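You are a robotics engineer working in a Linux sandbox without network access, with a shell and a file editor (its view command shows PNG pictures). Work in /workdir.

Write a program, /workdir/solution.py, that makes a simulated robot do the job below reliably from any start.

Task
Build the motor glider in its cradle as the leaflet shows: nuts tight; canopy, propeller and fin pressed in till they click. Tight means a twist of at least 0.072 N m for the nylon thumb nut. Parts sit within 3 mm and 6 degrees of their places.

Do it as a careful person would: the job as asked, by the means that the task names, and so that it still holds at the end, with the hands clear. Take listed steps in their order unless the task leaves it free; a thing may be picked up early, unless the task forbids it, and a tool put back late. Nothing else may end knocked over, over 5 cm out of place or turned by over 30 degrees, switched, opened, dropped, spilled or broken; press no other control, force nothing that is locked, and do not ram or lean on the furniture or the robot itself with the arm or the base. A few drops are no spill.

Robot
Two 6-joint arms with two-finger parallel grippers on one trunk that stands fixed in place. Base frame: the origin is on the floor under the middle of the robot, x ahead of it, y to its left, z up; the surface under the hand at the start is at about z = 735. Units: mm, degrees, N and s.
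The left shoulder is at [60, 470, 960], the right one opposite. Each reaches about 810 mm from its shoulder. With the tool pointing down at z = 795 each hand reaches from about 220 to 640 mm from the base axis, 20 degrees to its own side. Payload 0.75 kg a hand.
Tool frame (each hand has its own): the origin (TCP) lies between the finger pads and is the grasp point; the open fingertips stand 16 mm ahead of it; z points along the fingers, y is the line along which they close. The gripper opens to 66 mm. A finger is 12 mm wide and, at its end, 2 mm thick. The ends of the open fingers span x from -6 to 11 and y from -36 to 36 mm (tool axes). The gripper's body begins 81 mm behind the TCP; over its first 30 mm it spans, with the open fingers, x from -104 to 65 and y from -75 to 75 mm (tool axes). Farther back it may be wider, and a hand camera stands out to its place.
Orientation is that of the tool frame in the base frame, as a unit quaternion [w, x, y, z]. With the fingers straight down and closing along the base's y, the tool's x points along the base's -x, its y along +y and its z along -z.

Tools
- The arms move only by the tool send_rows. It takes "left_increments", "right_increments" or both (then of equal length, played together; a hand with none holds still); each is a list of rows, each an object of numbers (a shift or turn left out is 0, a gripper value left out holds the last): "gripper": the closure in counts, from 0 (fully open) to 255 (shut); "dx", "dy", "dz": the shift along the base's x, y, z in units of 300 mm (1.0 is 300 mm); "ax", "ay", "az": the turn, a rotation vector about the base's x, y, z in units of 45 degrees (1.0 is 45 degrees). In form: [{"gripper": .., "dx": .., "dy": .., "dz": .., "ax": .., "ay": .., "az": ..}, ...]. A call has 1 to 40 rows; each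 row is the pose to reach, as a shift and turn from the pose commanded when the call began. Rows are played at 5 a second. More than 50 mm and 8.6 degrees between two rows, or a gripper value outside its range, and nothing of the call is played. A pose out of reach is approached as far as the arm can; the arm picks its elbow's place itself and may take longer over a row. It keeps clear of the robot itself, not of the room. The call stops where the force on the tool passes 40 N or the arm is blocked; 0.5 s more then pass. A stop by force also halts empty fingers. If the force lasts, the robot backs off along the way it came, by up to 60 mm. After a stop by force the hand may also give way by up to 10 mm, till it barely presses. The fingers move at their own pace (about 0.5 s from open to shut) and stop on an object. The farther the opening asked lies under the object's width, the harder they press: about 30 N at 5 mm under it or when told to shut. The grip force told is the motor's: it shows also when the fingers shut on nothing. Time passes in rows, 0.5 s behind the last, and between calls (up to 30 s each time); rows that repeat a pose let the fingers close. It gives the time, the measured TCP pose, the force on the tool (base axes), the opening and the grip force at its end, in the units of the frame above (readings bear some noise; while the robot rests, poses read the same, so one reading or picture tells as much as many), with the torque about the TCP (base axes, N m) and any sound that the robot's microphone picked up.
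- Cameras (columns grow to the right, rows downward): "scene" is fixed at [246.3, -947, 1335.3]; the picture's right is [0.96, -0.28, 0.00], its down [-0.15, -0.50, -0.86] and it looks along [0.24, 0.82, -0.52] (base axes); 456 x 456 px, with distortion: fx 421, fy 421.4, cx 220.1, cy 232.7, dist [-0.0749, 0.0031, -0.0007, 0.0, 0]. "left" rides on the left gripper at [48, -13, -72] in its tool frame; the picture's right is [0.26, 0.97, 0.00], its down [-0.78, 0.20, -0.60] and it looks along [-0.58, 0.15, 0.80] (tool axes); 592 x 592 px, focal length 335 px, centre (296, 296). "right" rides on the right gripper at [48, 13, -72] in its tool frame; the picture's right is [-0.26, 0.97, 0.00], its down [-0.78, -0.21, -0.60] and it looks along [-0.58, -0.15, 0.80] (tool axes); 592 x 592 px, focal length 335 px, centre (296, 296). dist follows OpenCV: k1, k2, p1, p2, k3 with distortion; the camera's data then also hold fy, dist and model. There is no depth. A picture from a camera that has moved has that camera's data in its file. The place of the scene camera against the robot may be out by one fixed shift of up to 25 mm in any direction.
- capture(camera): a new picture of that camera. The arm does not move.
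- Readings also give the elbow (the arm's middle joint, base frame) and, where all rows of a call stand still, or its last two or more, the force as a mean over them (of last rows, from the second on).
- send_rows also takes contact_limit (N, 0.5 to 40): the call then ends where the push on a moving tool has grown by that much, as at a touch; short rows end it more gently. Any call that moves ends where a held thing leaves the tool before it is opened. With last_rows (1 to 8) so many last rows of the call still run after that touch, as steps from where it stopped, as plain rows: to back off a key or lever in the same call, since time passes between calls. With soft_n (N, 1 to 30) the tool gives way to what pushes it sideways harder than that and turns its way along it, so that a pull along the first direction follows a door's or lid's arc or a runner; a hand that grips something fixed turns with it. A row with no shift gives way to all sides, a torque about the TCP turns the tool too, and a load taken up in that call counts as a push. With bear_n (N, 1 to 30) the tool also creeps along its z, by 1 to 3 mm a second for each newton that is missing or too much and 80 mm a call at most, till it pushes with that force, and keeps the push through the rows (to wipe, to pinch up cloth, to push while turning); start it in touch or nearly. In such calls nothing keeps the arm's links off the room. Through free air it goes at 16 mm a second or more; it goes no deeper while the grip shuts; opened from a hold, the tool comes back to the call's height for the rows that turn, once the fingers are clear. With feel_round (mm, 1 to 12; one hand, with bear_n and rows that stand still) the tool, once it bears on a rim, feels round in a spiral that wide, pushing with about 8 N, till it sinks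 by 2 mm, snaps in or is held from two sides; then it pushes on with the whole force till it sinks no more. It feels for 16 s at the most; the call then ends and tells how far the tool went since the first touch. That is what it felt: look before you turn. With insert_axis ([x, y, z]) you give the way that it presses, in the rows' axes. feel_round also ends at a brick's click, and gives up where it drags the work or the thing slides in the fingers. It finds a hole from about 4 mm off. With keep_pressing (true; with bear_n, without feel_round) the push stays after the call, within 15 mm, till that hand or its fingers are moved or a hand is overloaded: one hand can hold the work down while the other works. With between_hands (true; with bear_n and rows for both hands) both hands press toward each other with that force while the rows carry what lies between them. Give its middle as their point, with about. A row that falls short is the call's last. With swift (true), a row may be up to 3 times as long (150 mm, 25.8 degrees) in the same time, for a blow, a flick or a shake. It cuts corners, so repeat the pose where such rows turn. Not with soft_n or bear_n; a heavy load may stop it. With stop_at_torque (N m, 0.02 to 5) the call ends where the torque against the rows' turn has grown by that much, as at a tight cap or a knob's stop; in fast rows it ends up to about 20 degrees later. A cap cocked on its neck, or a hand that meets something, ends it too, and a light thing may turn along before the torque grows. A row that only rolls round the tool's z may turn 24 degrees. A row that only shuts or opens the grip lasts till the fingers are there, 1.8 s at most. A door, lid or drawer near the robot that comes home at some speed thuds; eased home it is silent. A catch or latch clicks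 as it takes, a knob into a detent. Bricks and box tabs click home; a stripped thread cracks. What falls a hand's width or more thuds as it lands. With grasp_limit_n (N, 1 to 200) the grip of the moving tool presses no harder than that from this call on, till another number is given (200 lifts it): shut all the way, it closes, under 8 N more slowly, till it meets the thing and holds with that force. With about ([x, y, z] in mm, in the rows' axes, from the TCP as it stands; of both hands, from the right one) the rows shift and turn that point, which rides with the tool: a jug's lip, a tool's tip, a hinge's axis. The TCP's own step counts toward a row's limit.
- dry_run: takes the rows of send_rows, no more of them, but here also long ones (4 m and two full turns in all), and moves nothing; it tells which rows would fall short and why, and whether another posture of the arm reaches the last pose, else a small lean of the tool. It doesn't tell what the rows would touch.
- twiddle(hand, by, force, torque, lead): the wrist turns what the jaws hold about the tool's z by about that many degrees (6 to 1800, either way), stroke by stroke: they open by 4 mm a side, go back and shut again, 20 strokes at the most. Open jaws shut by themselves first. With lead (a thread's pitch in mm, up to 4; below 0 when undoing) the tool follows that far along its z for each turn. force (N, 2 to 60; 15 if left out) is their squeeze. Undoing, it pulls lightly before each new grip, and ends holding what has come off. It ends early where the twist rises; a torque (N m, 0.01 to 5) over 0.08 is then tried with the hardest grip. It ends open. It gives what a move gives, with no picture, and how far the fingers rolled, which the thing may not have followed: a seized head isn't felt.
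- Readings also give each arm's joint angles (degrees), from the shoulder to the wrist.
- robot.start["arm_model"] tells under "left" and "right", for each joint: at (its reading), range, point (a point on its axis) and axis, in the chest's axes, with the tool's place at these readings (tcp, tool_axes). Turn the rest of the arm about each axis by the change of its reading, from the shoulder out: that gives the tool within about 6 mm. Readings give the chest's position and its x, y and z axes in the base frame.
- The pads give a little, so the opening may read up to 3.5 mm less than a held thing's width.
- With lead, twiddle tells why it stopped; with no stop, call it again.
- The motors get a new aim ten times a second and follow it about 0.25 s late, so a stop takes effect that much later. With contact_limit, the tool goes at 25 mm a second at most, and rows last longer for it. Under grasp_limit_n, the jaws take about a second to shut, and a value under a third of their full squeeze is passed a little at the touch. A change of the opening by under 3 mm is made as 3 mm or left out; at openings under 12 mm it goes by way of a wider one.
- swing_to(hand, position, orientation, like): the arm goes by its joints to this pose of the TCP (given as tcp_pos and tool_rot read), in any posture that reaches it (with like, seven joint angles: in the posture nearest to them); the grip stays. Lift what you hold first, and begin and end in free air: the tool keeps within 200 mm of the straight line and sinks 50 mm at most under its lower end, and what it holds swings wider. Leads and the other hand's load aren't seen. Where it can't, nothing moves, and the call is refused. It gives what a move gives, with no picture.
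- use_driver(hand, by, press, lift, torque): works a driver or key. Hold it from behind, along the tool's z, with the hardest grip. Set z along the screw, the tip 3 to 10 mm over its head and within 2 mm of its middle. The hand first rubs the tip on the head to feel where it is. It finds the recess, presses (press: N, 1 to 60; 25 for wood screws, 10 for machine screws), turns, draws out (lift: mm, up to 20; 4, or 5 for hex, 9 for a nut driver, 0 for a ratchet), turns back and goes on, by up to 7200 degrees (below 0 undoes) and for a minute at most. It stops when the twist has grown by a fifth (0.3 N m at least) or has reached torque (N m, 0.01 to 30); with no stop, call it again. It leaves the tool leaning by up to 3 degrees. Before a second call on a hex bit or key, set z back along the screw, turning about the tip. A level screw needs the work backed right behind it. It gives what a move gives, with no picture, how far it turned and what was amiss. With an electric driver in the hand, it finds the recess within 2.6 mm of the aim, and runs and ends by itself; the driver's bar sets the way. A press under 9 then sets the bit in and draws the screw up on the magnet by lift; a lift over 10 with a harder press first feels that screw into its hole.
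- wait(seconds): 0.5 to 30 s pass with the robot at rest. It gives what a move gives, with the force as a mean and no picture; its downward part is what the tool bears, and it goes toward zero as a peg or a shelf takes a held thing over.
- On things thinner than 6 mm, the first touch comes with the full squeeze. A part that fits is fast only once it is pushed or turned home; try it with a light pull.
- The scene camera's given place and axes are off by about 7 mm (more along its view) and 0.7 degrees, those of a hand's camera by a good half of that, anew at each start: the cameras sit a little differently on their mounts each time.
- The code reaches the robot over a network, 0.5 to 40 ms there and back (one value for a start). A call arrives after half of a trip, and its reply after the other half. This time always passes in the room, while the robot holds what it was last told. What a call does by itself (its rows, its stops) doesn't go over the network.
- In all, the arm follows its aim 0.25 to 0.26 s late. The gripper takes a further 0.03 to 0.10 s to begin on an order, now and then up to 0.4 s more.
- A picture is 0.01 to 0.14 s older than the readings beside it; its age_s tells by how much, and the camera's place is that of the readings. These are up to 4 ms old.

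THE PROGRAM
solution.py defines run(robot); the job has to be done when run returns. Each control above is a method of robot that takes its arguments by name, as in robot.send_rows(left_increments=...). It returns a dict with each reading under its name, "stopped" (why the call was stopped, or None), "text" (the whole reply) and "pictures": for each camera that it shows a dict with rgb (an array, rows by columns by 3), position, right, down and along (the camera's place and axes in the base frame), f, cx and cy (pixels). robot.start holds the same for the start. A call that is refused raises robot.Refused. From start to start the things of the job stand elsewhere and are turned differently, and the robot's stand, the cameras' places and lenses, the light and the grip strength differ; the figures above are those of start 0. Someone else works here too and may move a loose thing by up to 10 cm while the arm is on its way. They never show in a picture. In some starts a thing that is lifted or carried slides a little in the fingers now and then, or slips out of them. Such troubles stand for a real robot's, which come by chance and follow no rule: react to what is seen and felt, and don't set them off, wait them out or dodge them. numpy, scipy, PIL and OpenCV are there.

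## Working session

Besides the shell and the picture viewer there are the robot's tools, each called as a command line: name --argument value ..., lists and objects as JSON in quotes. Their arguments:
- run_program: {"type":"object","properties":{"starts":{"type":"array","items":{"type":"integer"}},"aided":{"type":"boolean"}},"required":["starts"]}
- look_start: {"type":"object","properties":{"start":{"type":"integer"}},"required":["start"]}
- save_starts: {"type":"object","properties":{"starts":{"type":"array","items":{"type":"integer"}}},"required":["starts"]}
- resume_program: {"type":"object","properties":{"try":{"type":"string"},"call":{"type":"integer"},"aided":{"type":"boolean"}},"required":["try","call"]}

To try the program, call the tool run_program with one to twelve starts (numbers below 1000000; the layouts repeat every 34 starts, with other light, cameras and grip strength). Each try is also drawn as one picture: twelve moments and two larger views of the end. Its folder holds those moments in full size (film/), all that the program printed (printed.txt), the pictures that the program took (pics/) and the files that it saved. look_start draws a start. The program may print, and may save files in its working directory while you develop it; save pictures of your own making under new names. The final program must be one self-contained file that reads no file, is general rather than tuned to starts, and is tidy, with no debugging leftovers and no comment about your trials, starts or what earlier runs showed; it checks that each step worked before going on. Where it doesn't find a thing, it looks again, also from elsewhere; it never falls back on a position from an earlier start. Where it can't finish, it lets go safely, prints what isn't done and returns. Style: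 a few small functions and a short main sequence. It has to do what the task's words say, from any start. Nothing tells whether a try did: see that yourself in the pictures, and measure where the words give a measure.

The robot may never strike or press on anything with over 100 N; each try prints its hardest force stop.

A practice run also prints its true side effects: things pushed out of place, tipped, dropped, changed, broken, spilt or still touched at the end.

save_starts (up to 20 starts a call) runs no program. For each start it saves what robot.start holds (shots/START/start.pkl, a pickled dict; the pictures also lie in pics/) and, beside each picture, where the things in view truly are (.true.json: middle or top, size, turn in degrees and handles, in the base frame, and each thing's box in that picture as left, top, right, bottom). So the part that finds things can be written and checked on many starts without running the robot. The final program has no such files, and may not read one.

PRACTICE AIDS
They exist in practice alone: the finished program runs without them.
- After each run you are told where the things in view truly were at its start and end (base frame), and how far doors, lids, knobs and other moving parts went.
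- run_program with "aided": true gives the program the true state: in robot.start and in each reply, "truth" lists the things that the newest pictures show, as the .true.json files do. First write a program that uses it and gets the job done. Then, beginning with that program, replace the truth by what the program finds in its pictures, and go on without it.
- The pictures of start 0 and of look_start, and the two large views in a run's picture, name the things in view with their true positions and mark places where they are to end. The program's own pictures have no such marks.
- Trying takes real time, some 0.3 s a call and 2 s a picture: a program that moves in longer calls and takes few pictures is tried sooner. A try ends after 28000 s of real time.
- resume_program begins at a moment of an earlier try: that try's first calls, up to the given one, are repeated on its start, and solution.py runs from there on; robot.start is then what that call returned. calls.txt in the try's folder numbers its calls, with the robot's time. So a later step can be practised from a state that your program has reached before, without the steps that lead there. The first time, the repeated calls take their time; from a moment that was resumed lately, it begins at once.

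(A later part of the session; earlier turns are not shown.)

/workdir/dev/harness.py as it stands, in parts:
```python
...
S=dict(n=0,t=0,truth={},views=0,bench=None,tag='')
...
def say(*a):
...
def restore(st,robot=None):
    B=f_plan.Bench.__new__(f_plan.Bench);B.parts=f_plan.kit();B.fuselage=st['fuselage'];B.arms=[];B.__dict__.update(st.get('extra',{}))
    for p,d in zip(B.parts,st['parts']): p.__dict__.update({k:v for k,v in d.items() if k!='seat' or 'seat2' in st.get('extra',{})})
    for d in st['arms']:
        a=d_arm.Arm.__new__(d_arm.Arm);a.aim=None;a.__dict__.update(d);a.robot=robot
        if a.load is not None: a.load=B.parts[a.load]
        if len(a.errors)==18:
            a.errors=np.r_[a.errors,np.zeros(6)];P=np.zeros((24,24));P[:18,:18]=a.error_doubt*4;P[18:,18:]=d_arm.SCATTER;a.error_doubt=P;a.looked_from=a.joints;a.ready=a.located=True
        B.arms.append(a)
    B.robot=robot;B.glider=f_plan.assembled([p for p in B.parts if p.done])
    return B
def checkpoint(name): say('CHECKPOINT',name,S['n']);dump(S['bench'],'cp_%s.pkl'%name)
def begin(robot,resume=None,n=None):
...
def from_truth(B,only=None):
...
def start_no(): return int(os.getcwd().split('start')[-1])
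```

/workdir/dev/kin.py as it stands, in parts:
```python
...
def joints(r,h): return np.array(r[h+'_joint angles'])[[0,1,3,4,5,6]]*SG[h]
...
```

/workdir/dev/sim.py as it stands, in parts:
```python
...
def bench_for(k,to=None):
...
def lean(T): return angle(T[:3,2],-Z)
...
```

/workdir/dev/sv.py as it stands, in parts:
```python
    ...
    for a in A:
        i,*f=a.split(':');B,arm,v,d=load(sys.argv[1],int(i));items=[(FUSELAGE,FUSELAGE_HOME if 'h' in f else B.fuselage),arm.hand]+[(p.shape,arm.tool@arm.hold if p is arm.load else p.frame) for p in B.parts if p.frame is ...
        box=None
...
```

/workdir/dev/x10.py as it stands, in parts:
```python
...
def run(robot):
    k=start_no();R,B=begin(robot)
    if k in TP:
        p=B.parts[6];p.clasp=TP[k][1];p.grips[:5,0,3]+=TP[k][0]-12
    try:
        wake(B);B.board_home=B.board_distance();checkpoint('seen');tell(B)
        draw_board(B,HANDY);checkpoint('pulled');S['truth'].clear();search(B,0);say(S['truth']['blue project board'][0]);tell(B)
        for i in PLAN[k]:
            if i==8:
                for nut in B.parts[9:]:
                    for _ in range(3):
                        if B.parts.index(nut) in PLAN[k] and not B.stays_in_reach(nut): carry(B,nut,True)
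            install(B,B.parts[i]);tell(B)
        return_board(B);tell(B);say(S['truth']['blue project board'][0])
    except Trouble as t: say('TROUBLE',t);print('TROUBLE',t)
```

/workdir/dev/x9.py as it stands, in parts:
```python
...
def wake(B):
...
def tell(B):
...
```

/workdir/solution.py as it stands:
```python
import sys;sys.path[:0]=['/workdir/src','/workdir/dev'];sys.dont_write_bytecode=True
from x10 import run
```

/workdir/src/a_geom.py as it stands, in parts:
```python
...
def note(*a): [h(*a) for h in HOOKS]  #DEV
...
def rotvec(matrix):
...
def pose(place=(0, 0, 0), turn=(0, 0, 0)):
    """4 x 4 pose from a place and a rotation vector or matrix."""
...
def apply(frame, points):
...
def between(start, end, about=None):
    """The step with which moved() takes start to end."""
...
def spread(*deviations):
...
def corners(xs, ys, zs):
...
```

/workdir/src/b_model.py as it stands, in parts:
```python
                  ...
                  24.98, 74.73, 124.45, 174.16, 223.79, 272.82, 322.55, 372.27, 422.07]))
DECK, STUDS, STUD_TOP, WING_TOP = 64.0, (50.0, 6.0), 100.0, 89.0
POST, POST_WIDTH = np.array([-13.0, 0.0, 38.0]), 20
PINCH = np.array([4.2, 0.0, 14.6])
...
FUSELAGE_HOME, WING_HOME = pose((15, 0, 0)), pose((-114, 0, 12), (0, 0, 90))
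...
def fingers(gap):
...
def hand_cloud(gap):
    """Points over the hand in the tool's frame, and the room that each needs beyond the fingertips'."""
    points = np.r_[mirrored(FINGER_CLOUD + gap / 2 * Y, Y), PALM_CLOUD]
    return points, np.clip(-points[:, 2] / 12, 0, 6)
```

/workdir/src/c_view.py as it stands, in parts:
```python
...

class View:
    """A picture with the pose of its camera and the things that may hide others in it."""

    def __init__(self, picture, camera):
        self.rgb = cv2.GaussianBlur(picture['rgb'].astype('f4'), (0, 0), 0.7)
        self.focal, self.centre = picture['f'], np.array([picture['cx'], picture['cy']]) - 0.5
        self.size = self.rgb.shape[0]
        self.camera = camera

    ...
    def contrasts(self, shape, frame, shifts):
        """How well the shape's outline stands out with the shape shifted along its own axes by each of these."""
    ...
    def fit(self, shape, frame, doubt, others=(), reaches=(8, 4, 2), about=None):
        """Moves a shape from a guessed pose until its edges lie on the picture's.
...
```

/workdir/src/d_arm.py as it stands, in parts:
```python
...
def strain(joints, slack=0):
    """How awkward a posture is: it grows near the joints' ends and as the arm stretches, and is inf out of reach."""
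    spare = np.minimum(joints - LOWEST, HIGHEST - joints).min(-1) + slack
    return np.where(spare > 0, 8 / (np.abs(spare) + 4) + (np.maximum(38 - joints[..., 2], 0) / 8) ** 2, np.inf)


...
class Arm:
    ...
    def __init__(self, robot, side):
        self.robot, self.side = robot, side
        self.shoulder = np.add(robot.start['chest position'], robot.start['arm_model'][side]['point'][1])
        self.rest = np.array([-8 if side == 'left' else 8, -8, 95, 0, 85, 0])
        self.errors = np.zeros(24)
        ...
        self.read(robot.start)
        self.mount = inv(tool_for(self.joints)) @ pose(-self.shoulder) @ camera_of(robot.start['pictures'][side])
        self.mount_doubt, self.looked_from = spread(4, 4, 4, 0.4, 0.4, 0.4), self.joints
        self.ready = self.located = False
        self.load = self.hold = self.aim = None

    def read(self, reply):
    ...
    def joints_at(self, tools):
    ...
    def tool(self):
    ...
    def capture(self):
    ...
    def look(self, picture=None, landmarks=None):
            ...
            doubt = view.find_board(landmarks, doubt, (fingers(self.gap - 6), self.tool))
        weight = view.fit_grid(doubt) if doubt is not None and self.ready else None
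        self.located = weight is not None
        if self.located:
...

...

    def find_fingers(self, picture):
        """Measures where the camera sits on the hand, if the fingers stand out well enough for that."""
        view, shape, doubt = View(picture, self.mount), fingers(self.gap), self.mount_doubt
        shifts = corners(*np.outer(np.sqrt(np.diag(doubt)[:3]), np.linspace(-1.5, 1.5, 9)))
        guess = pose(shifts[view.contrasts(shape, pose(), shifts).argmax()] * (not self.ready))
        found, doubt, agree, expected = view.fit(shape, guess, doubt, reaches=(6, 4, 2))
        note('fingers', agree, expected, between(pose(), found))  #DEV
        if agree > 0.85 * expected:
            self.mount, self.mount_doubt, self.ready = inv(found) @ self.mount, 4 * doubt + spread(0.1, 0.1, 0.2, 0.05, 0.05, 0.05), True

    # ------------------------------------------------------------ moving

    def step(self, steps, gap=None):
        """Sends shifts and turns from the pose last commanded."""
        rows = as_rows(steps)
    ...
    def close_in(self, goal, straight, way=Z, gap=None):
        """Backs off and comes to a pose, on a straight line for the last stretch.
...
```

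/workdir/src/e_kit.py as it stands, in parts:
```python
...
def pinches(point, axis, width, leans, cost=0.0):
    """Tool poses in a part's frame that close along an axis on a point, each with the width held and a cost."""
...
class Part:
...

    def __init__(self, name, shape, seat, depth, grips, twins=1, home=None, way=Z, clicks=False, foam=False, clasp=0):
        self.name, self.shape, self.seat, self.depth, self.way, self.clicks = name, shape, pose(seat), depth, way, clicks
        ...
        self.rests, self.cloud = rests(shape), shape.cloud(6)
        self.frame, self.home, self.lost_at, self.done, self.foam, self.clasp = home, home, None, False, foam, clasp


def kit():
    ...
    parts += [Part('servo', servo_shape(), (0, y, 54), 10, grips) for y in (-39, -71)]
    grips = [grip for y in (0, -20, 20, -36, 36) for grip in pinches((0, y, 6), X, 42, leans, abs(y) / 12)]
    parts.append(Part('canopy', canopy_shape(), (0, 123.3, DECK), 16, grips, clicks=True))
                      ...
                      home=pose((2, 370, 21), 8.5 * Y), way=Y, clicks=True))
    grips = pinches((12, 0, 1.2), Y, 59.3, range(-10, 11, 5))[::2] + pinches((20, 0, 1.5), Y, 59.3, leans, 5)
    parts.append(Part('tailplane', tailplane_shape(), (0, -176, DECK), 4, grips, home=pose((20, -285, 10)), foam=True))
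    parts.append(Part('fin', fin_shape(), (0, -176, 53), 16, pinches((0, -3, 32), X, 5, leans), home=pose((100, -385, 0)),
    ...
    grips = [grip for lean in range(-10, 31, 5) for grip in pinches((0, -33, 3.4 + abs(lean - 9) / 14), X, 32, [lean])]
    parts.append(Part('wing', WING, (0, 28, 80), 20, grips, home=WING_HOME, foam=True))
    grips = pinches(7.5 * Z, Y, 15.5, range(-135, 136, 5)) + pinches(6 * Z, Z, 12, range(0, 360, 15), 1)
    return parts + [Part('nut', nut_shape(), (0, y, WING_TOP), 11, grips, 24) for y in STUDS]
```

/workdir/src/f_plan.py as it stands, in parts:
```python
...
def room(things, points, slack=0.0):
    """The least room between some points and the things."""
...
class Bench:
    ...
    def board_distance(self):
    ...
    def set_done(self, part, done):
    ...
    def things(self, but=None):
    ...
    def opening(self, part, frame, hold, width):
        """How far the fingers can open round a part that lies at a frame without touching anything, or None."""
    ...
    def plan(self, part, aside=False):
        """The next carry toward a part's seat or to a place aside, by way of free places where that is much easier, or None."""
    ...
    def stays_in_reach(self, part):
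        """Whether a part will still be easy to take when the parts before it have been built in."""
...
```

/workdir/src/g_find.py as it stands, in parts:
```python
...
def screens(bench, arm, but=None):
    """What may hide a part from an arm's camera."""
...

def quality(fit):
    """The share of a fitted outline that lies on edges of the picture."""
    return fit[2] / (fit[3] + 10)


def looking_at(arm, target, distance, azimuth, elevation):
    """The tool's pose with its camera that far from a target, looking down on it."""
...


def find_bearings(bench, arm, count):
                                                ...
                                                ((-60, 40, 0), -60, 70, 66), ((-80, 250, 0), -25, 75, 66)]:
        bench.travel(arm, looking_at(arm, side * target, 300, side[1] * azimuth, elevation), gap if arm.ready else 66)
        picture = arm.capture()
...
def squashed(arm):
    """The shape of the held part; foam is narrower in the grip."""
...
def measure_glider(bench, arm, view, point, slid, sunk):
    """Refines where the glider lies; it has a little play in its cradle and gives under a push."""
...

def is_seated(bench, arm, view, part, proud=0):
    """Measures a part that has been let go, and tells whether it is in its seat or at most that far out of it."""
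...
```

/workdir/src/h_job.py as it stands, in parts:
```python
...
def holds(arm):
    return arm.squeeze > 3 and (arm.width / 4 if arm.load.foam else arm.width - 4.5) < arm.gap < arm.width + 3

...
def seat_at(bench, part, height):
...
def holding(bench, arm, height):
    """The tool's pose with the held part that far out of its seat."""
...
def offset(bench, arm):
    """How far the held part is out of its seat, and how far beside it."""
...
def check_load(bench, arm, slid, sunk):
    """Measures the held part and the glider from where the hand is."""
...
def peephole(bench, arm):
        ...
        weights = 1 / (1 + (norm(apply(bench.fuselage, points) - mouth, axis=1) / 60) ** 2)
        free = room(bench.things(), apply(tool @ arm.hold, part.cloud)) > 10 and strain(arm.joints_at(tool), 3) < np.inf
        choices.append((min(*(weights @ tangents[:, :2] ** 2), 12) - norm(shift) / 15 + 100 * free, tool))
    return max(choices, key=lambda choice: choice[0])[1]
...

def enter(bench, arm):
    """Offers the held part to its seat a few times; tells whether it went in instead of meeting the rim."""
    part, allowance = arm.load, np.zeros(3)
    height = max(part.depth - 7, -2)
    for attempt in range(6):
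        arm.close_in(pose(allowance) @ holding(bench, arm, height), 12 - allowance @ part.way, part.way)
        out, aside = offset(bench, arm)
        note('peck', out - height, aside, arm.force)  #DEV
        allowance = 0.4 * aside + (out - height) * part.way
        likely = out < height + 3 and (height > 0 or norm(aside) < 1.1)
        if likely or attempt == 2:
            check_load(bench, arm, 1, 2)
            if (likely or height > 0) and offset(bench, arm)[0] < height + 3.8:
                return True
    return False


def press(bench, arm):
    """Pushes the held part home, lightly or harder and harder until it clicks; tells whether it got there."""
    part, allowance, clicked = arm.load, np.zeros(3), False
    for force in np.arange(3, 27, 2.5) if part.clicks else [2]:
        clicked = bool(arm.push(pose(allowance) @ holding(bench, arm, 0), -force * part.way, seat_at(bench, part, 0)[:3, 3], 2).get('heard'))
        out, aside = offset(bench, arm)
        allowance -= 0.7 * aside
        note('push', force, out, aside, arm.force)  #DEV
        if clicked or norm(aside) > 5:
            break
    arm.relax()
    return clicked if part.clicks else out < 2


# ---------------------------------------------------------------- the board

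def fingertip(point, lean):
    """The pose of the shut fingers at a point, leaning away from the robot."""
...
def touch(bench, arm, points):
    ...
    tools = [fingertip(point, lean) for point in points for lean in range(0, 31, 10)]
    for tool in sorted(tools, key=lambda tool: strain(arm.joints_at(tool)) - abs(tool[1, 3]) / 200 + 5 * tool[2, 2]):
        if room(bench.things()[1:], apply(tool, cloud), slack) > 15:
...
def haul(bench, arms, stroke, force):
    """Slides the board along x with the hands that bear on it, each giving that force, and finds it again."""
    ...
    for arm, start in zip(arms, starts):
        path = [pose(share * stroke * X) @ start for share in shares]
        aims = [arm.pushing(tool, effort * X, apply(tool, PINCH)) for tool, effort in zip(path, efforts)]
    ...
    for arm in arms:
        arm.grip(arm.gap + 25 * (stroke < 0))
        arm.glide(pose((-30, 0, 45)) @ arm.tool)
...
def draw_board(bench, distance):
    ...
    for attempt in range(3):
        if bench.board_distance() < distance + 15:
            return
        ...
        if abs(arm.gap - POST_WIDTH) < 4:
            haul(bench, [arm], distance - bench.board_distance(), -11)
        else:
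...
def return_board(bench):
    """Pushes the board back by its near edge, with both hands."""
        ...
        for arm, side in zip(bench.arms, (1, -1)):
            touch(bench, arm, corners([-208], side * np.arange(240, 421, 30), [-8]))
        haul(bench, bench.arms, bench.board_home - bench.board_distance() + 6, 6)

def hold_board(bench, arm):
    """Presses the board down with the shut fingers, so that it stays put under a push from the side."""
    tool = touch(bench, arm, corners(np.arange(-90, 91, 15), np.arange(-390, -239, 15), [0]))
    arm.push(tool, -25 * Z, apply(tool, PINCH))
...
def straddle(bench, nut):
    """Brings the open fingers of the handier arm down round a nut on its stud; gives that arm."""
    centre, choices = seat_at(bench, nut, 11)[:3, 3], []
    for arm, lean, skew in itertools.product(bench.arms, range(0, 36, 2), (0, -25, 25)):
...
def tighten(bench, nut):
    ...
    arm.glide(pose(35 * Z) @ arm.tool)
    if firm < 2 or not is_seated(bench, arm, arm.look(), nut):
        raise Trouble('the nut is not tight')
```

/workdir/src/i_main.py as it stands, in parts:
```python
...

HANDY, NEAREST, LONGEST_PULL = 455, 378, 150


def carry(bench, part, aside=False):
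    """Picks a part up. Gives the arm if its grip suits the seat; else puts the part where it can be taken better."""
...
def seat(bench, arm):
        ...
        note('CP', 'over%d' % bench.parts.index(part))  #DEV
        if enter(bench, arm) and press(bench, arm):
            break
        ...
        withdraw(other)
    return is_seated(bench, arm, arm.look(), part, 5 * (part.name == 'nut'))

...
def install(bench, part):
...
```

View /workdir/pics/m.png

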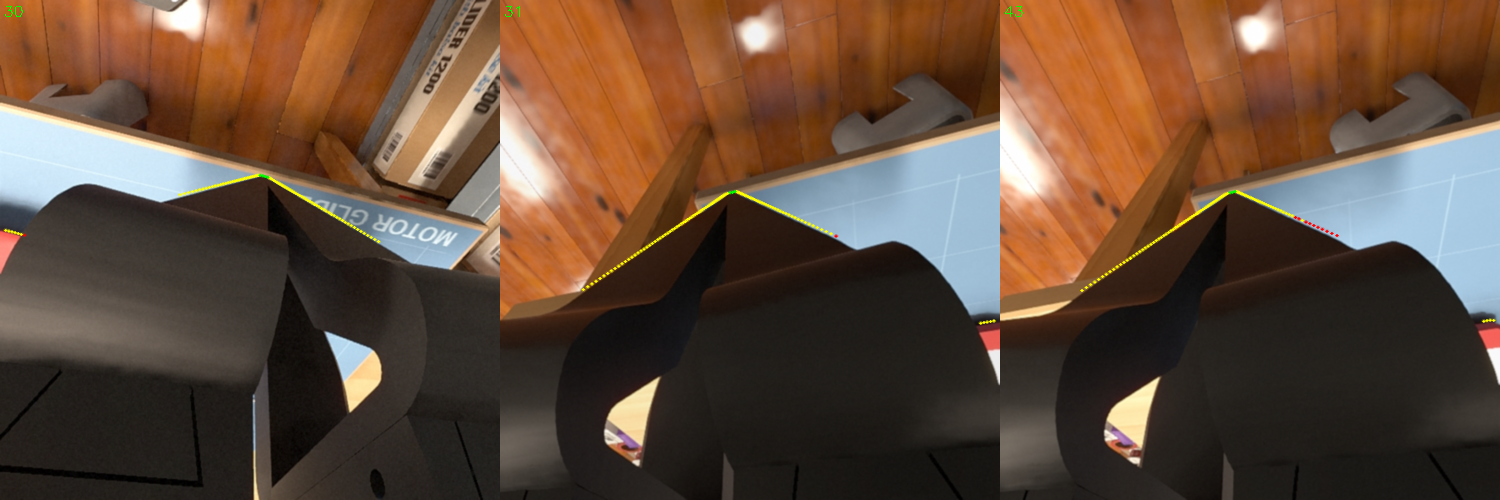

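```bash
cd /workdir; python - <<'E'
def sub(f,a,b,n=1):
    s=open(f).read();assert a in s,(f,a);open(f,'w').write(s.replace(a,b) if n==0 else s.replace(a,b,n))
def cut(f,a,b,new):
    s=open(f).read();i=s.index(a);j=s.index(b,i) if b else len(s);open(f,'w').write(s[:i]+new+s[j:])
cut('src/d_arm.py','    def find_fingers','    # ------------------------------------------------------------ moving','''    def find_fingers(self, picture):
        """Measures where the camera sits on the hand, unless an earlier picture showed the fingers better."""
        view, shape, shifts, fits = View(picture, self.nominal_mount), fingers(self.gap), corners(*3 * [np.linspace(-9, 9, 13)]), []
        scores = view.contrasts(shape, pose(), shifts)
        for _ in range(6):
            shift = shifts[scores.argmax()]
            scores[norm(shifts - shift, axis=1) < 3] = 0
            fits.append(view.fit(shape, pose(shift), spread(4, 4, 4, 0.4, 0.4, 0.4), reaches=(6, 4, 2)))
        best = max(fits, key=quality)
        note('fingers', best[2:], between(pose(), best[0]))  #DEV
        if quality(best) > max(0.8, self.mount_quality + 0.02):
            self.mount, self.mount_quality = inv(best[0]) @ self.nominal_mount, quality(best)

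''')
sub('src/d_arm.py',"""        self.mount = inv(tool_for""","""        self.mount = self.nominal_mount = inv(tool_for""")
sub('src/d_arm.py',"""        self.mount_doubt, self.looked_from = spread(4, 4, 4, 0.4, 0.4, 0.4), self.joints
        self.ready = self.located = False
""","""        self.mount_quality, self.looked_from, self.located = 0, self.joints, False
""")
sub('src/d_arm.py',"and self.ready else","and self.mount_quality else")
sub('src/g_find.py',"gap if arm.ready else 66","gap if arm.mount_quality else 66")
cut('src/g_find.py','def quality','def looking_at','')
sub('src/c_view.py','class View:','''def quality(fit):
    """The share of a fitted outline that lies on edges of the picture."""
    return fit[2] / (fit[3] + 10)


class View:''')
sub('dev/harness.py',"a.aim=None;","a.aim=None;a.mount_quality=1;")
sub('src/d_arm.py',"(np.maximum(38 - joints[..., 2], 0) / 8) ** 2","(np.maximum(52 - joints[..., 2], 0) / 12) ** 2")
sub('src/h_job.py',"""        free = room(bench.things(), apply(tool @ arm.hold, part.cloud)) > 10 and strain(arm.joints_at(tool), 3) < np.inf
        choices.append((min(*(weights @ tangents[:, :2] ** 2), 12) - norm(shift) / 15 + 100 * free, tool))""",
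"""        free = room(bench.things(), apply(tool @ arm.hold, part.cloud)) > 10
        choices.append((min(*(weights @ tangents[:, :2] ** 2), 12) - norm(shift) / 15 + 100 * free - min(strain(arm.joints_at(tool)), 50), tool))""")
sub('src/h_job.py'," - abs(tool[1, 3]) / 200 + 5 * tool[2, 2]"," + 5 * tool[2, 2]")
sub('src/h_job.py',"side * np.arange(240, 421, 30)","side * np.arange(240, 361, 20)")
sub('src/h_job.py',"np.arange(-90, 91, 15), np.arange(-390","np.arange(-30, 91, 15), np.arange(-390")
sub('src/h_job.py',"pose(share * stroke * X) @ start","pose(share * stroke) @ start")
sub('src/h_job.py',"(stroke < 0))","(force < 0))")
sub('src/h_job.py',"haul(bench, [arm], distance - bench.board_distance(), -11)","haul(bench, [arm], (distance - bench.board_distance()) * (X - 0.1 * np.sign(arm.shoulder[1]) * Y), -11)")
sub('src/h_job.py',"haul(bench, bench.arms, bench.board_home - bench.board_distance() + 6, 6)","haul(bench, bench.arms, (bench.board_home - bench.board_distance() + 6) * X, 6)")
sub('src/h_job.py',"< distance + 15:","< distance + 16 + 18 * (distance == HANDY):")
sub('src/i_main.py',"HANDY, NEAREST, LONGEST_PULL = 455, 378, 150\n\n\n","")
sub('src/h_job.py',"def fingertip(","HANDY, NEAREST, LONGEST_PULL = 430, 378, 150\n\n\ndef fingertip(")
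sub('src/h_job.py',"arm.squeeze > 3 and","arm.squeeze > 1 and")
cut('src/h_job.py','def enter','def press','''def enter(bench, arm):
    """Offers the held part to its seat a few times; tells whether it went in instead of meeting the rim."""
    part, allowance = arm.load, np.zeros(3)
    height = part.depth - 7
    for attempt in range(6):
        arm.close_in(pose(allowance) @ holding(bench, arm, height), 12 - allowance @ part.way, part.way)
        out, aside = offset(bench, arm)
        note('peck', out - height, aside, arm.force)  #DEV
        allowance = 0.4 * aside + (out - height) * part.way
        if out < height + 3 or attempt == 2:
            check_load(bench, arm, 1, 2)
            if offset(bench, arm)[0] < height + 3.5:
                return True
    return False


def poise(bench, arm):
    """Brings the held part exactly over its seat, to drop in when it is let go; tells whether it is there."""
    part, allowance = arm.load, np.zeros(3)
    for attempt in range(14):
        arm.close_in(pose(allowance + BIAS) @ holding(bench, arm, part.depth + 0.5), 8)
        out, aside = offset(bench, arm)
        note('poise', out, aside, arm.force)  #DEV
        aside -= BIAS  #DEV
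        allowance = 0.4 * aside
        if norm(aside) < 0.5 + attempt / 25 and out < part.depth + 2:
            return True
    return False


BIAS = np.zeros(3)  #DEV
''')
sub('src/i_main.py',"if enter(bench, arm) and press(bench, arm):","if poise(bench, arm) if part.drops else enter(bench, arm) and press(bench, arm):")
sub('src/i_main.py',"part, 5 * (part.name == 'nut'))","part)")
sub('src/e_kit.py',"foam=False, clasp=0):","foam=False, clasp=0, drops=False):")
sub('src/e_kit.py',"self.foam, self.clasp = home, home, None, False, foam, clasp","self.foam, self.clasp, self.drops = home, home, None, False, foam, clasp, drops")
sub('src/e_kit.py',"""pinches((12, 0, 1.2), Y, 59.3, range(-10, 11, 5))[::2] + pinches((20, 0, 1.5), Y, 59.3, leans, 5)""","""pinches((0, 0, 1.3), Y, 59.3, range(-15, 16, 5))""")
sub('src/e_kit.py',"home=pose((20, -285, 10)), foam=True","home=pose((20, -285, 10)), foam=True, drops=True")
sub('src/e_kit.py',"(0, -20, 20, -36, 36)","(0, -18, 18, -34)")
sub('src/e_kit.py',"(0, y, WING_TOP), 11, grips","(0, y, THREAD_START), 7, grips")
sub('src/e_kit.py',"home=WING_HOME, foam=True","home=WING_HOME, foam=True, clasp=28")
sub('src/b_model.py',"DECK, STUDS, STUD_TOP, WING_TOP = 64.0, (50.0, 6.0), 100.0, 89.0","DECK, STUDS, STUD_TOP, THREAD_START, WING_TOP = 64.0, (50.0, 6.0), 100.0, 93.0, 89.0")
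sub('src/h_job.py',"seat_at(bench, nut, 11)","seat_at(bench, nut, 7)",0)
sub('src/h_job.py',"""    if firm < 2 or not is_seated""","""    nut.seat[2, 3] = WING_TOP
    if firm < 2 or not is_seated""")
cut('src/g_find.py','def is_seated',None,'''def is_seated(bench, arm, view, part):
    """Measures a part that has been let go, and tells whether it is in its seat."""
    middle = apply(part.frame, part.shape.middle)
    measure_glider(bench, arm, view, middle, 1.5, 0.3)
    seat = bench.fuselage @ part.seat
    fits = [view.fit(part.shape, guess, doubt, screens(bench, arm, part), (10, 5, 3, 2), middle)
            for guess, doubt in ((seat, spread(0.5, 0.5, 0.4, 1, 1, 1)), (part.frame, spread(2, 2, 2, 4, 4, 4)))]
    frame, _, agree, expected = fits[quality(fits[1]) > quality(fits[0]) + 0.08]
    miss = between(seat, frame, middle)
    note('seated', part.name, [fit[2:] for fit in fits], miss)  #DEV
    part.frame = frame if agree > max(12, 0.5 * expected) else None
    return part.frame is not None and norm(miss[:2]) < 2.2 and miss[2] < 2 and norm(miss[3:5] if len(part.twins) > 2 else miss[3:]) < 5
''')
sub('dev/sv.py',"(p.shape,arm.tool@arm.hold if p is arm.load else p.frame)","((squashed(arm),arm.tool@arm.hold) if p is arm.load else (p.shape,p.frame))")
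E
cd dev; sed -i 's/else list(range(34))//' sim.py; timeout 550 python sim.py 430 0 1 2 3 4 5 6 7 8 9 10 11 12 13 14 15 16 > /tmp/s1.txt & timeout 550 python sim.py 430 17 18 19 20 21 22 23 24 25 26 27 28 29 30 31 32 33 > /tmp/s2.txt; wait; cat /tmp/s1.txt /tmp/s2.txt | cut -c1-190
```

```text
0 [455 -70] ba:Lx0/0 re:Lx9/9 se:Ry0/0 se:Ry4/4 ca:FAIL(77,63) nu:Ry9/9 nu:Ry4/4
1 [505 -70] ba:Lx0/0 re:Lx29/29 se:Ry0/0 se:Ry0/0 ca:Lx4/4 nut:? nut:?
2 [505 -70] ba:Lx0/0 re:Lx9/9 se:Rx4/4 se:Rx29/29Ry0/0 ca:Lx0/0 nu:Ly14/14 nu:Ry0/0
3 [555 -20] ba:Lx0/0 re:Lx0/0 se:Rx4/4 se:Rx14/14 ca:Lx14/14 nu:Ly9/9 nu:Ry9/9
4 [555 -20] nu*:Ly45/45>(125,360)True ba:Lx0/0 re:Lx0/0 se:Rx4/4 se:Rx12~11/4 ca:Lx0/0 nut:?
5 [555 -20] ba:Lx0/0 re:Lx0/0 se:Ry4/4 se:Ry4/4 ca:Lx0/0 nu:Ly15~11/9(9s) nu:Ry14/14(5s)
6 [455 -70] ba:Lx0/0 re:Lx12~31/4 se:Rx0/0 se:Ry4/4 ca:Lx4/4 nu:Ly14/14 nut:?
7 [505 -20] ba:Ly4/4 re:Lx0/0 se:Ry4/4 se:Rx4/4 ca:Lx0/0 nu:Ly9/9 nu:Ry9/9
8 [555  80] ba:Lx0/0 rec:? se:Ry29/29 se:Ry19/19 ca:Lx0/0 nu:Ly0/0 nu:Ry29/29
9 [555 -20] ba:Ly34~14/54 re:Lx0/0 se:Ry4/4 se:Ry0/0 ca:Lx0/0 nut:? nut:?
10 [555 -20] ba:Lx0/0 re:Lx4/4 se:Ry0/0 se:Rx0/0 ca:Lx0/0 nu:Ry19/19 nut:?
11 [555 -20] ba:Lx0/0 re:Lx0/0 se:Ry0/0 se:Ry0/0 ca:Lx0/0 nu:Ly9/9 nu:Ry9/9
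12 [555 -20] ba:Lx0/0 re:Lx0/0 se:Ry4/4 se:Rx0/0 ca:Lx4/4 nu:Ly9/9 nut:?
13 [555 -20] ba:Lx0/0 re:Lx0/0 se:Rx4/4 se:Ry0/0 ca:Lx4/4 nu:Ly9/9 nu:Ry24/25
14 [555 -20] nu*:Ly25/25>(-130,360)True ba:Ly0/0 re:Lx0/0 se:Rx0/0 se:Ry0/0 ca:Lx14/14 nu:Ly14/14
15 [555 -20] ba:Lx0/0 re:Ly45~30/45Lx4/4 se:Ry4/4 se:Ry0/0 ca:Lx0/0 nut:? nut:?
16 [555 -20] nu*:Ry14/14>(-130,-300)True ba:Ly54/34 re:Lx0/0 se:Rx0/0 se:Rx0/0 ca:Lx0/0 nu:Ly9/9
17 [555 -20] ba:Lx0/0 re:Lx0/0 se:Ry4/4 se:Ry0/0 ca:Lx0/0 nu:Ly9/9 nu:Ry9/9
18 [505 -70] nu*:Ly20/25Ly47/45>(-130,390)True ba:Lx0/0 re:Lx9/9 se:Rx12~11/4 se:Ry51/29 ca:Lx4/4 nu:Ly35/34
19 [555 -20] ba:Lx0/0 re:Lx0/0 se:Ry0/0 se:Ry0/0 ca:Lx4/4 nu:Ly9/9 nu:Ry9/9
20 [455 -70] nu*:Ry46/44>(-130,-360)True ba:Lx0/0 re:Ly50/39Lx9/9 se:Ry29/29 se:Rx0/0 ca:FAIL(87,91) nu:Ly14/14
21 [555 -20] ba:Lx0/0 re:Lx0/0 se:Rx0/0 se:Ry0/0 ca:Lx0/0 nu:Ly9/9 nu:Ly14/14
22 [555  80] ba:Lx0/0 re:Ly46~10/45Ly45/45Lx0/0 se:Ry29/29 se:Ry14/14 ca:Lx0/0 nu:Ly4/4 nu:Ly4/4
23 [455 -70] ba:Lx0/0 re:Lx9/9 se:Ry0/0 se:Rx0/0 ca:FAIL(88,103) nu:Ly14/14 nu:Ry0/0
24 [555 -20] ba:Lx0/0 re:Lx9/9 se:Rx4/4 se:Ry4/4 ca:Lx0/0 nu:Ry20/19 nut:?
25 [555  30] ba:Ly55/34 re:Lx0/0 se:Ry14/14 se:Rx0/0 ca:Lx0/0 nu:Ly0/0 nu:Ry24/25
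26 [555 -20] ba:Lx0/0 rec:? se:Rx4/4 se:Ry4/4 ca:Lx0/0 nu:Ly9/9 nut:?
27 [555  80] nu*:Ly0/0>(125,360)True nu*:Ry9/9>(-40,-390)True ba:Lx0/0 re:Lx0/0 se:Ry29/29 se:Ry19/19 ca:Lx0/0
28 [555 -20] nu*:Ry29/29>(-25,-390)True nu*:Ry1/16Ry45/45>(35,-390)True ba:Lx0/0 re:Lx0/0 se:Ry0/0 se:Rx4/4 ca:Lx0/0
29 [505 -70] ba:Lx0/0 rec:? se:Ry0/0 se:Ry4/4 ca:Lx4/4 nu:Ly14/14 nut:?
30 [505 -20] ba:Lx0/0 re:Lx54/34 se:Ry0/0 se:Ry4/4 ca:Lx0/0 nu:Ly9/9 nut:?
31 [555 -20] nu*:Ly11~11/0>(-55,300)True ba:Lx0/0 re:Lx0/0 se:Rx4/4 se:Ry0/0 ca:Lx0/0 nut:?
32 [555  80] nu*:Ly19/19>(-130,300)True ba:Lx0/0 re:Lx0/0 se:Ry29/29 se:Ry19/19 ca:Lx0/0 nut:?
33 [555 -20] ba:Lx0/0 rec:? se:Ry4/4 se:Ry0/0 ca:Lx0/0 nu:Ly9/9 nut:?
```

```bash
cd /workdir; python - <<'E'
def sub(f,a,b,n=1):
    s=open(f).read();assert a in s,(f,a);open(f,'w').write(s.replace(a,b) if n==0 else s.replace(a,b,n))
sub('src/e_kit.py',"""for y in (0, -18, 18, -34) for grip in pinches((0, y, 6), X, 42, leans, abs(y) / 12)]""","""for y, z in ((0, 6), (-18, 6), (18, 6), (-34, 6), (8, 11), (-25, 11))
             for grip in pinches((0, y, z), X, 42, leans, abs(y) / 12 + (z - 6) / 3)]""")
sub('src/b_model.py',"np.clip(-points[:, 2] / 12, 0, 6)","np.clip(-points[:, 2] / 20, 0, 5)")
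E
cd dev; cat > t9.py <<'E'
from sim import *
for k in (0,20,23):
  for to in (455,430,405,380):
    B,b=bench_for(k,to);p=B.parts[4]
    for q in B.parts[:4]: B.set_done(q,True)
    t=time.time();pl=B.plan(p)
    if pl:
        arm,g,a,K,e,last=pl;print(k,to,arm.side,g,apply(p.grips[g],PINCH),last,int(lean(a@K)),rotvec(inv(p.grips[g])@K).round(),arm.joints_at(a@K).round(),B.opening(p,a,K,42),round(time.time()-t,1))
    else: print(k,to,'no',round(time.time()-t,1))
E
python t9.py
```

```text
0 455 no 1.4
0 430 no 2.0
0 405 no 2.6
0 380 no 4.1
20 455 no 1.3
20 430 no 1.8
20 405 no 2.9
20 380 right 107 [ 0. 18.  6.] False 19 [0. 0. 0.] [ 43.  66.  39.  19.  67. 111.] 49.0 1.1
23 455 no 1.3
23 430 no 1.9
23 405 left 217 [ 0.  8. 11.] False 27 [12. -0. -0.] [-38.  61.  48. -28.  60.  51.] 49.0 1.1
23 380 left 213 [ 0.  8. 11.] True 19 [12. -0. -0.] [-41.  63.  43. -19.  69.  41.] 56.0 0.7
```

```bash
cd /workdir; sed -i 's/((0, 6), (-18, 6), (18, 6), (-34, 6), (8, 11), (-25, 11))/((0, 6), (-18, 6), (16, 6), (-34, 6), (28, 5), (8, 11), (-25, 11))/' src/e_kit.py; cd dev; python t9.py; cat > x11.py <<'E'
from harness import *
import i_main,h_job
from i_main import *
from x9 import wake,tell
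import x10
from x10 import tr
def search(B,parts):
    S['truth'].clear();B.robot.capture(camera='scene');from_truth(B)
i_main.search=search
db=h_job.draw_board
def draw(B,d):
    db(B,d);search(B,0)
i_main.draw_board=draw
BI={40:(0,0),54:(1,0),57:(0,1.2),74:(1.6,.8)}
WI={37:28.5,42:27,59:25.5,43:28}
PLAN={40:(6,7),54:(6,7),57:(6,7),74:(6,7),68:(4,5),91:(4,5),88:(4,5),45:(4,5),37:(8,9),42:(8,10),59:(8,9),43:(8,10)}
def run(robot):
    k=start_no();R,B=begin(robot)
    if k in BI: h_job.BIAS[:2]=BI[k]
    if k in WI: B.parts[8].clasp=WI[k]
    try:
        wake(B);B.board_home=B.board_distance();checkpoint('seen')
        draw(B,HANDY);checkpoint('pulled');say(S['truth']['blue project board'][0]);tell(B)
        for i in PLAN[k]:
            if i==8:
                for nut in B.parts[9:]:
                    for _ in range(3):
                        if B.parts.index(nut) in PLAN[k] and not B.stays_in_reach(nut): carry(B,nut,True)
            install(B,B.parts[i]);tell(B)
        return_board(B);tell(B);say(S['truth']['blue project board'][0])
    except Trouble as t: say('TROUBLE',t);print('TROUBLE',t)
E
python -c "import x11"; cd ..; sed -i 's/from x[0-9]* import/from x11 import/' solution.py
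```

```text
0 455 no 1.5
0 430 no 2.1
0 405 no 2.9
0 380 no 4.3
20 455 no 1.3
20 430 no 2.0
20 405 no 3.1
20 380 right 197 [ 0. 28.  5.] False 24 [0. 0. 0.] [ 40.  62.  47.  26.  61. 105.] 49.0 1.1
23 455 no 1.4
23 430 no 2.1
23 405 left 263 [ 0.  8. 11.] False 27 [12. -0. -0.] [-38.  61.  48. -28.  60.  51.] 49.0 1.2
23 380 left 259 [ 0.  8. 11.] True 19 [12. -0. -0.] [-41.  63.  43. -19.  69.  41.] 56.0 0.9
```

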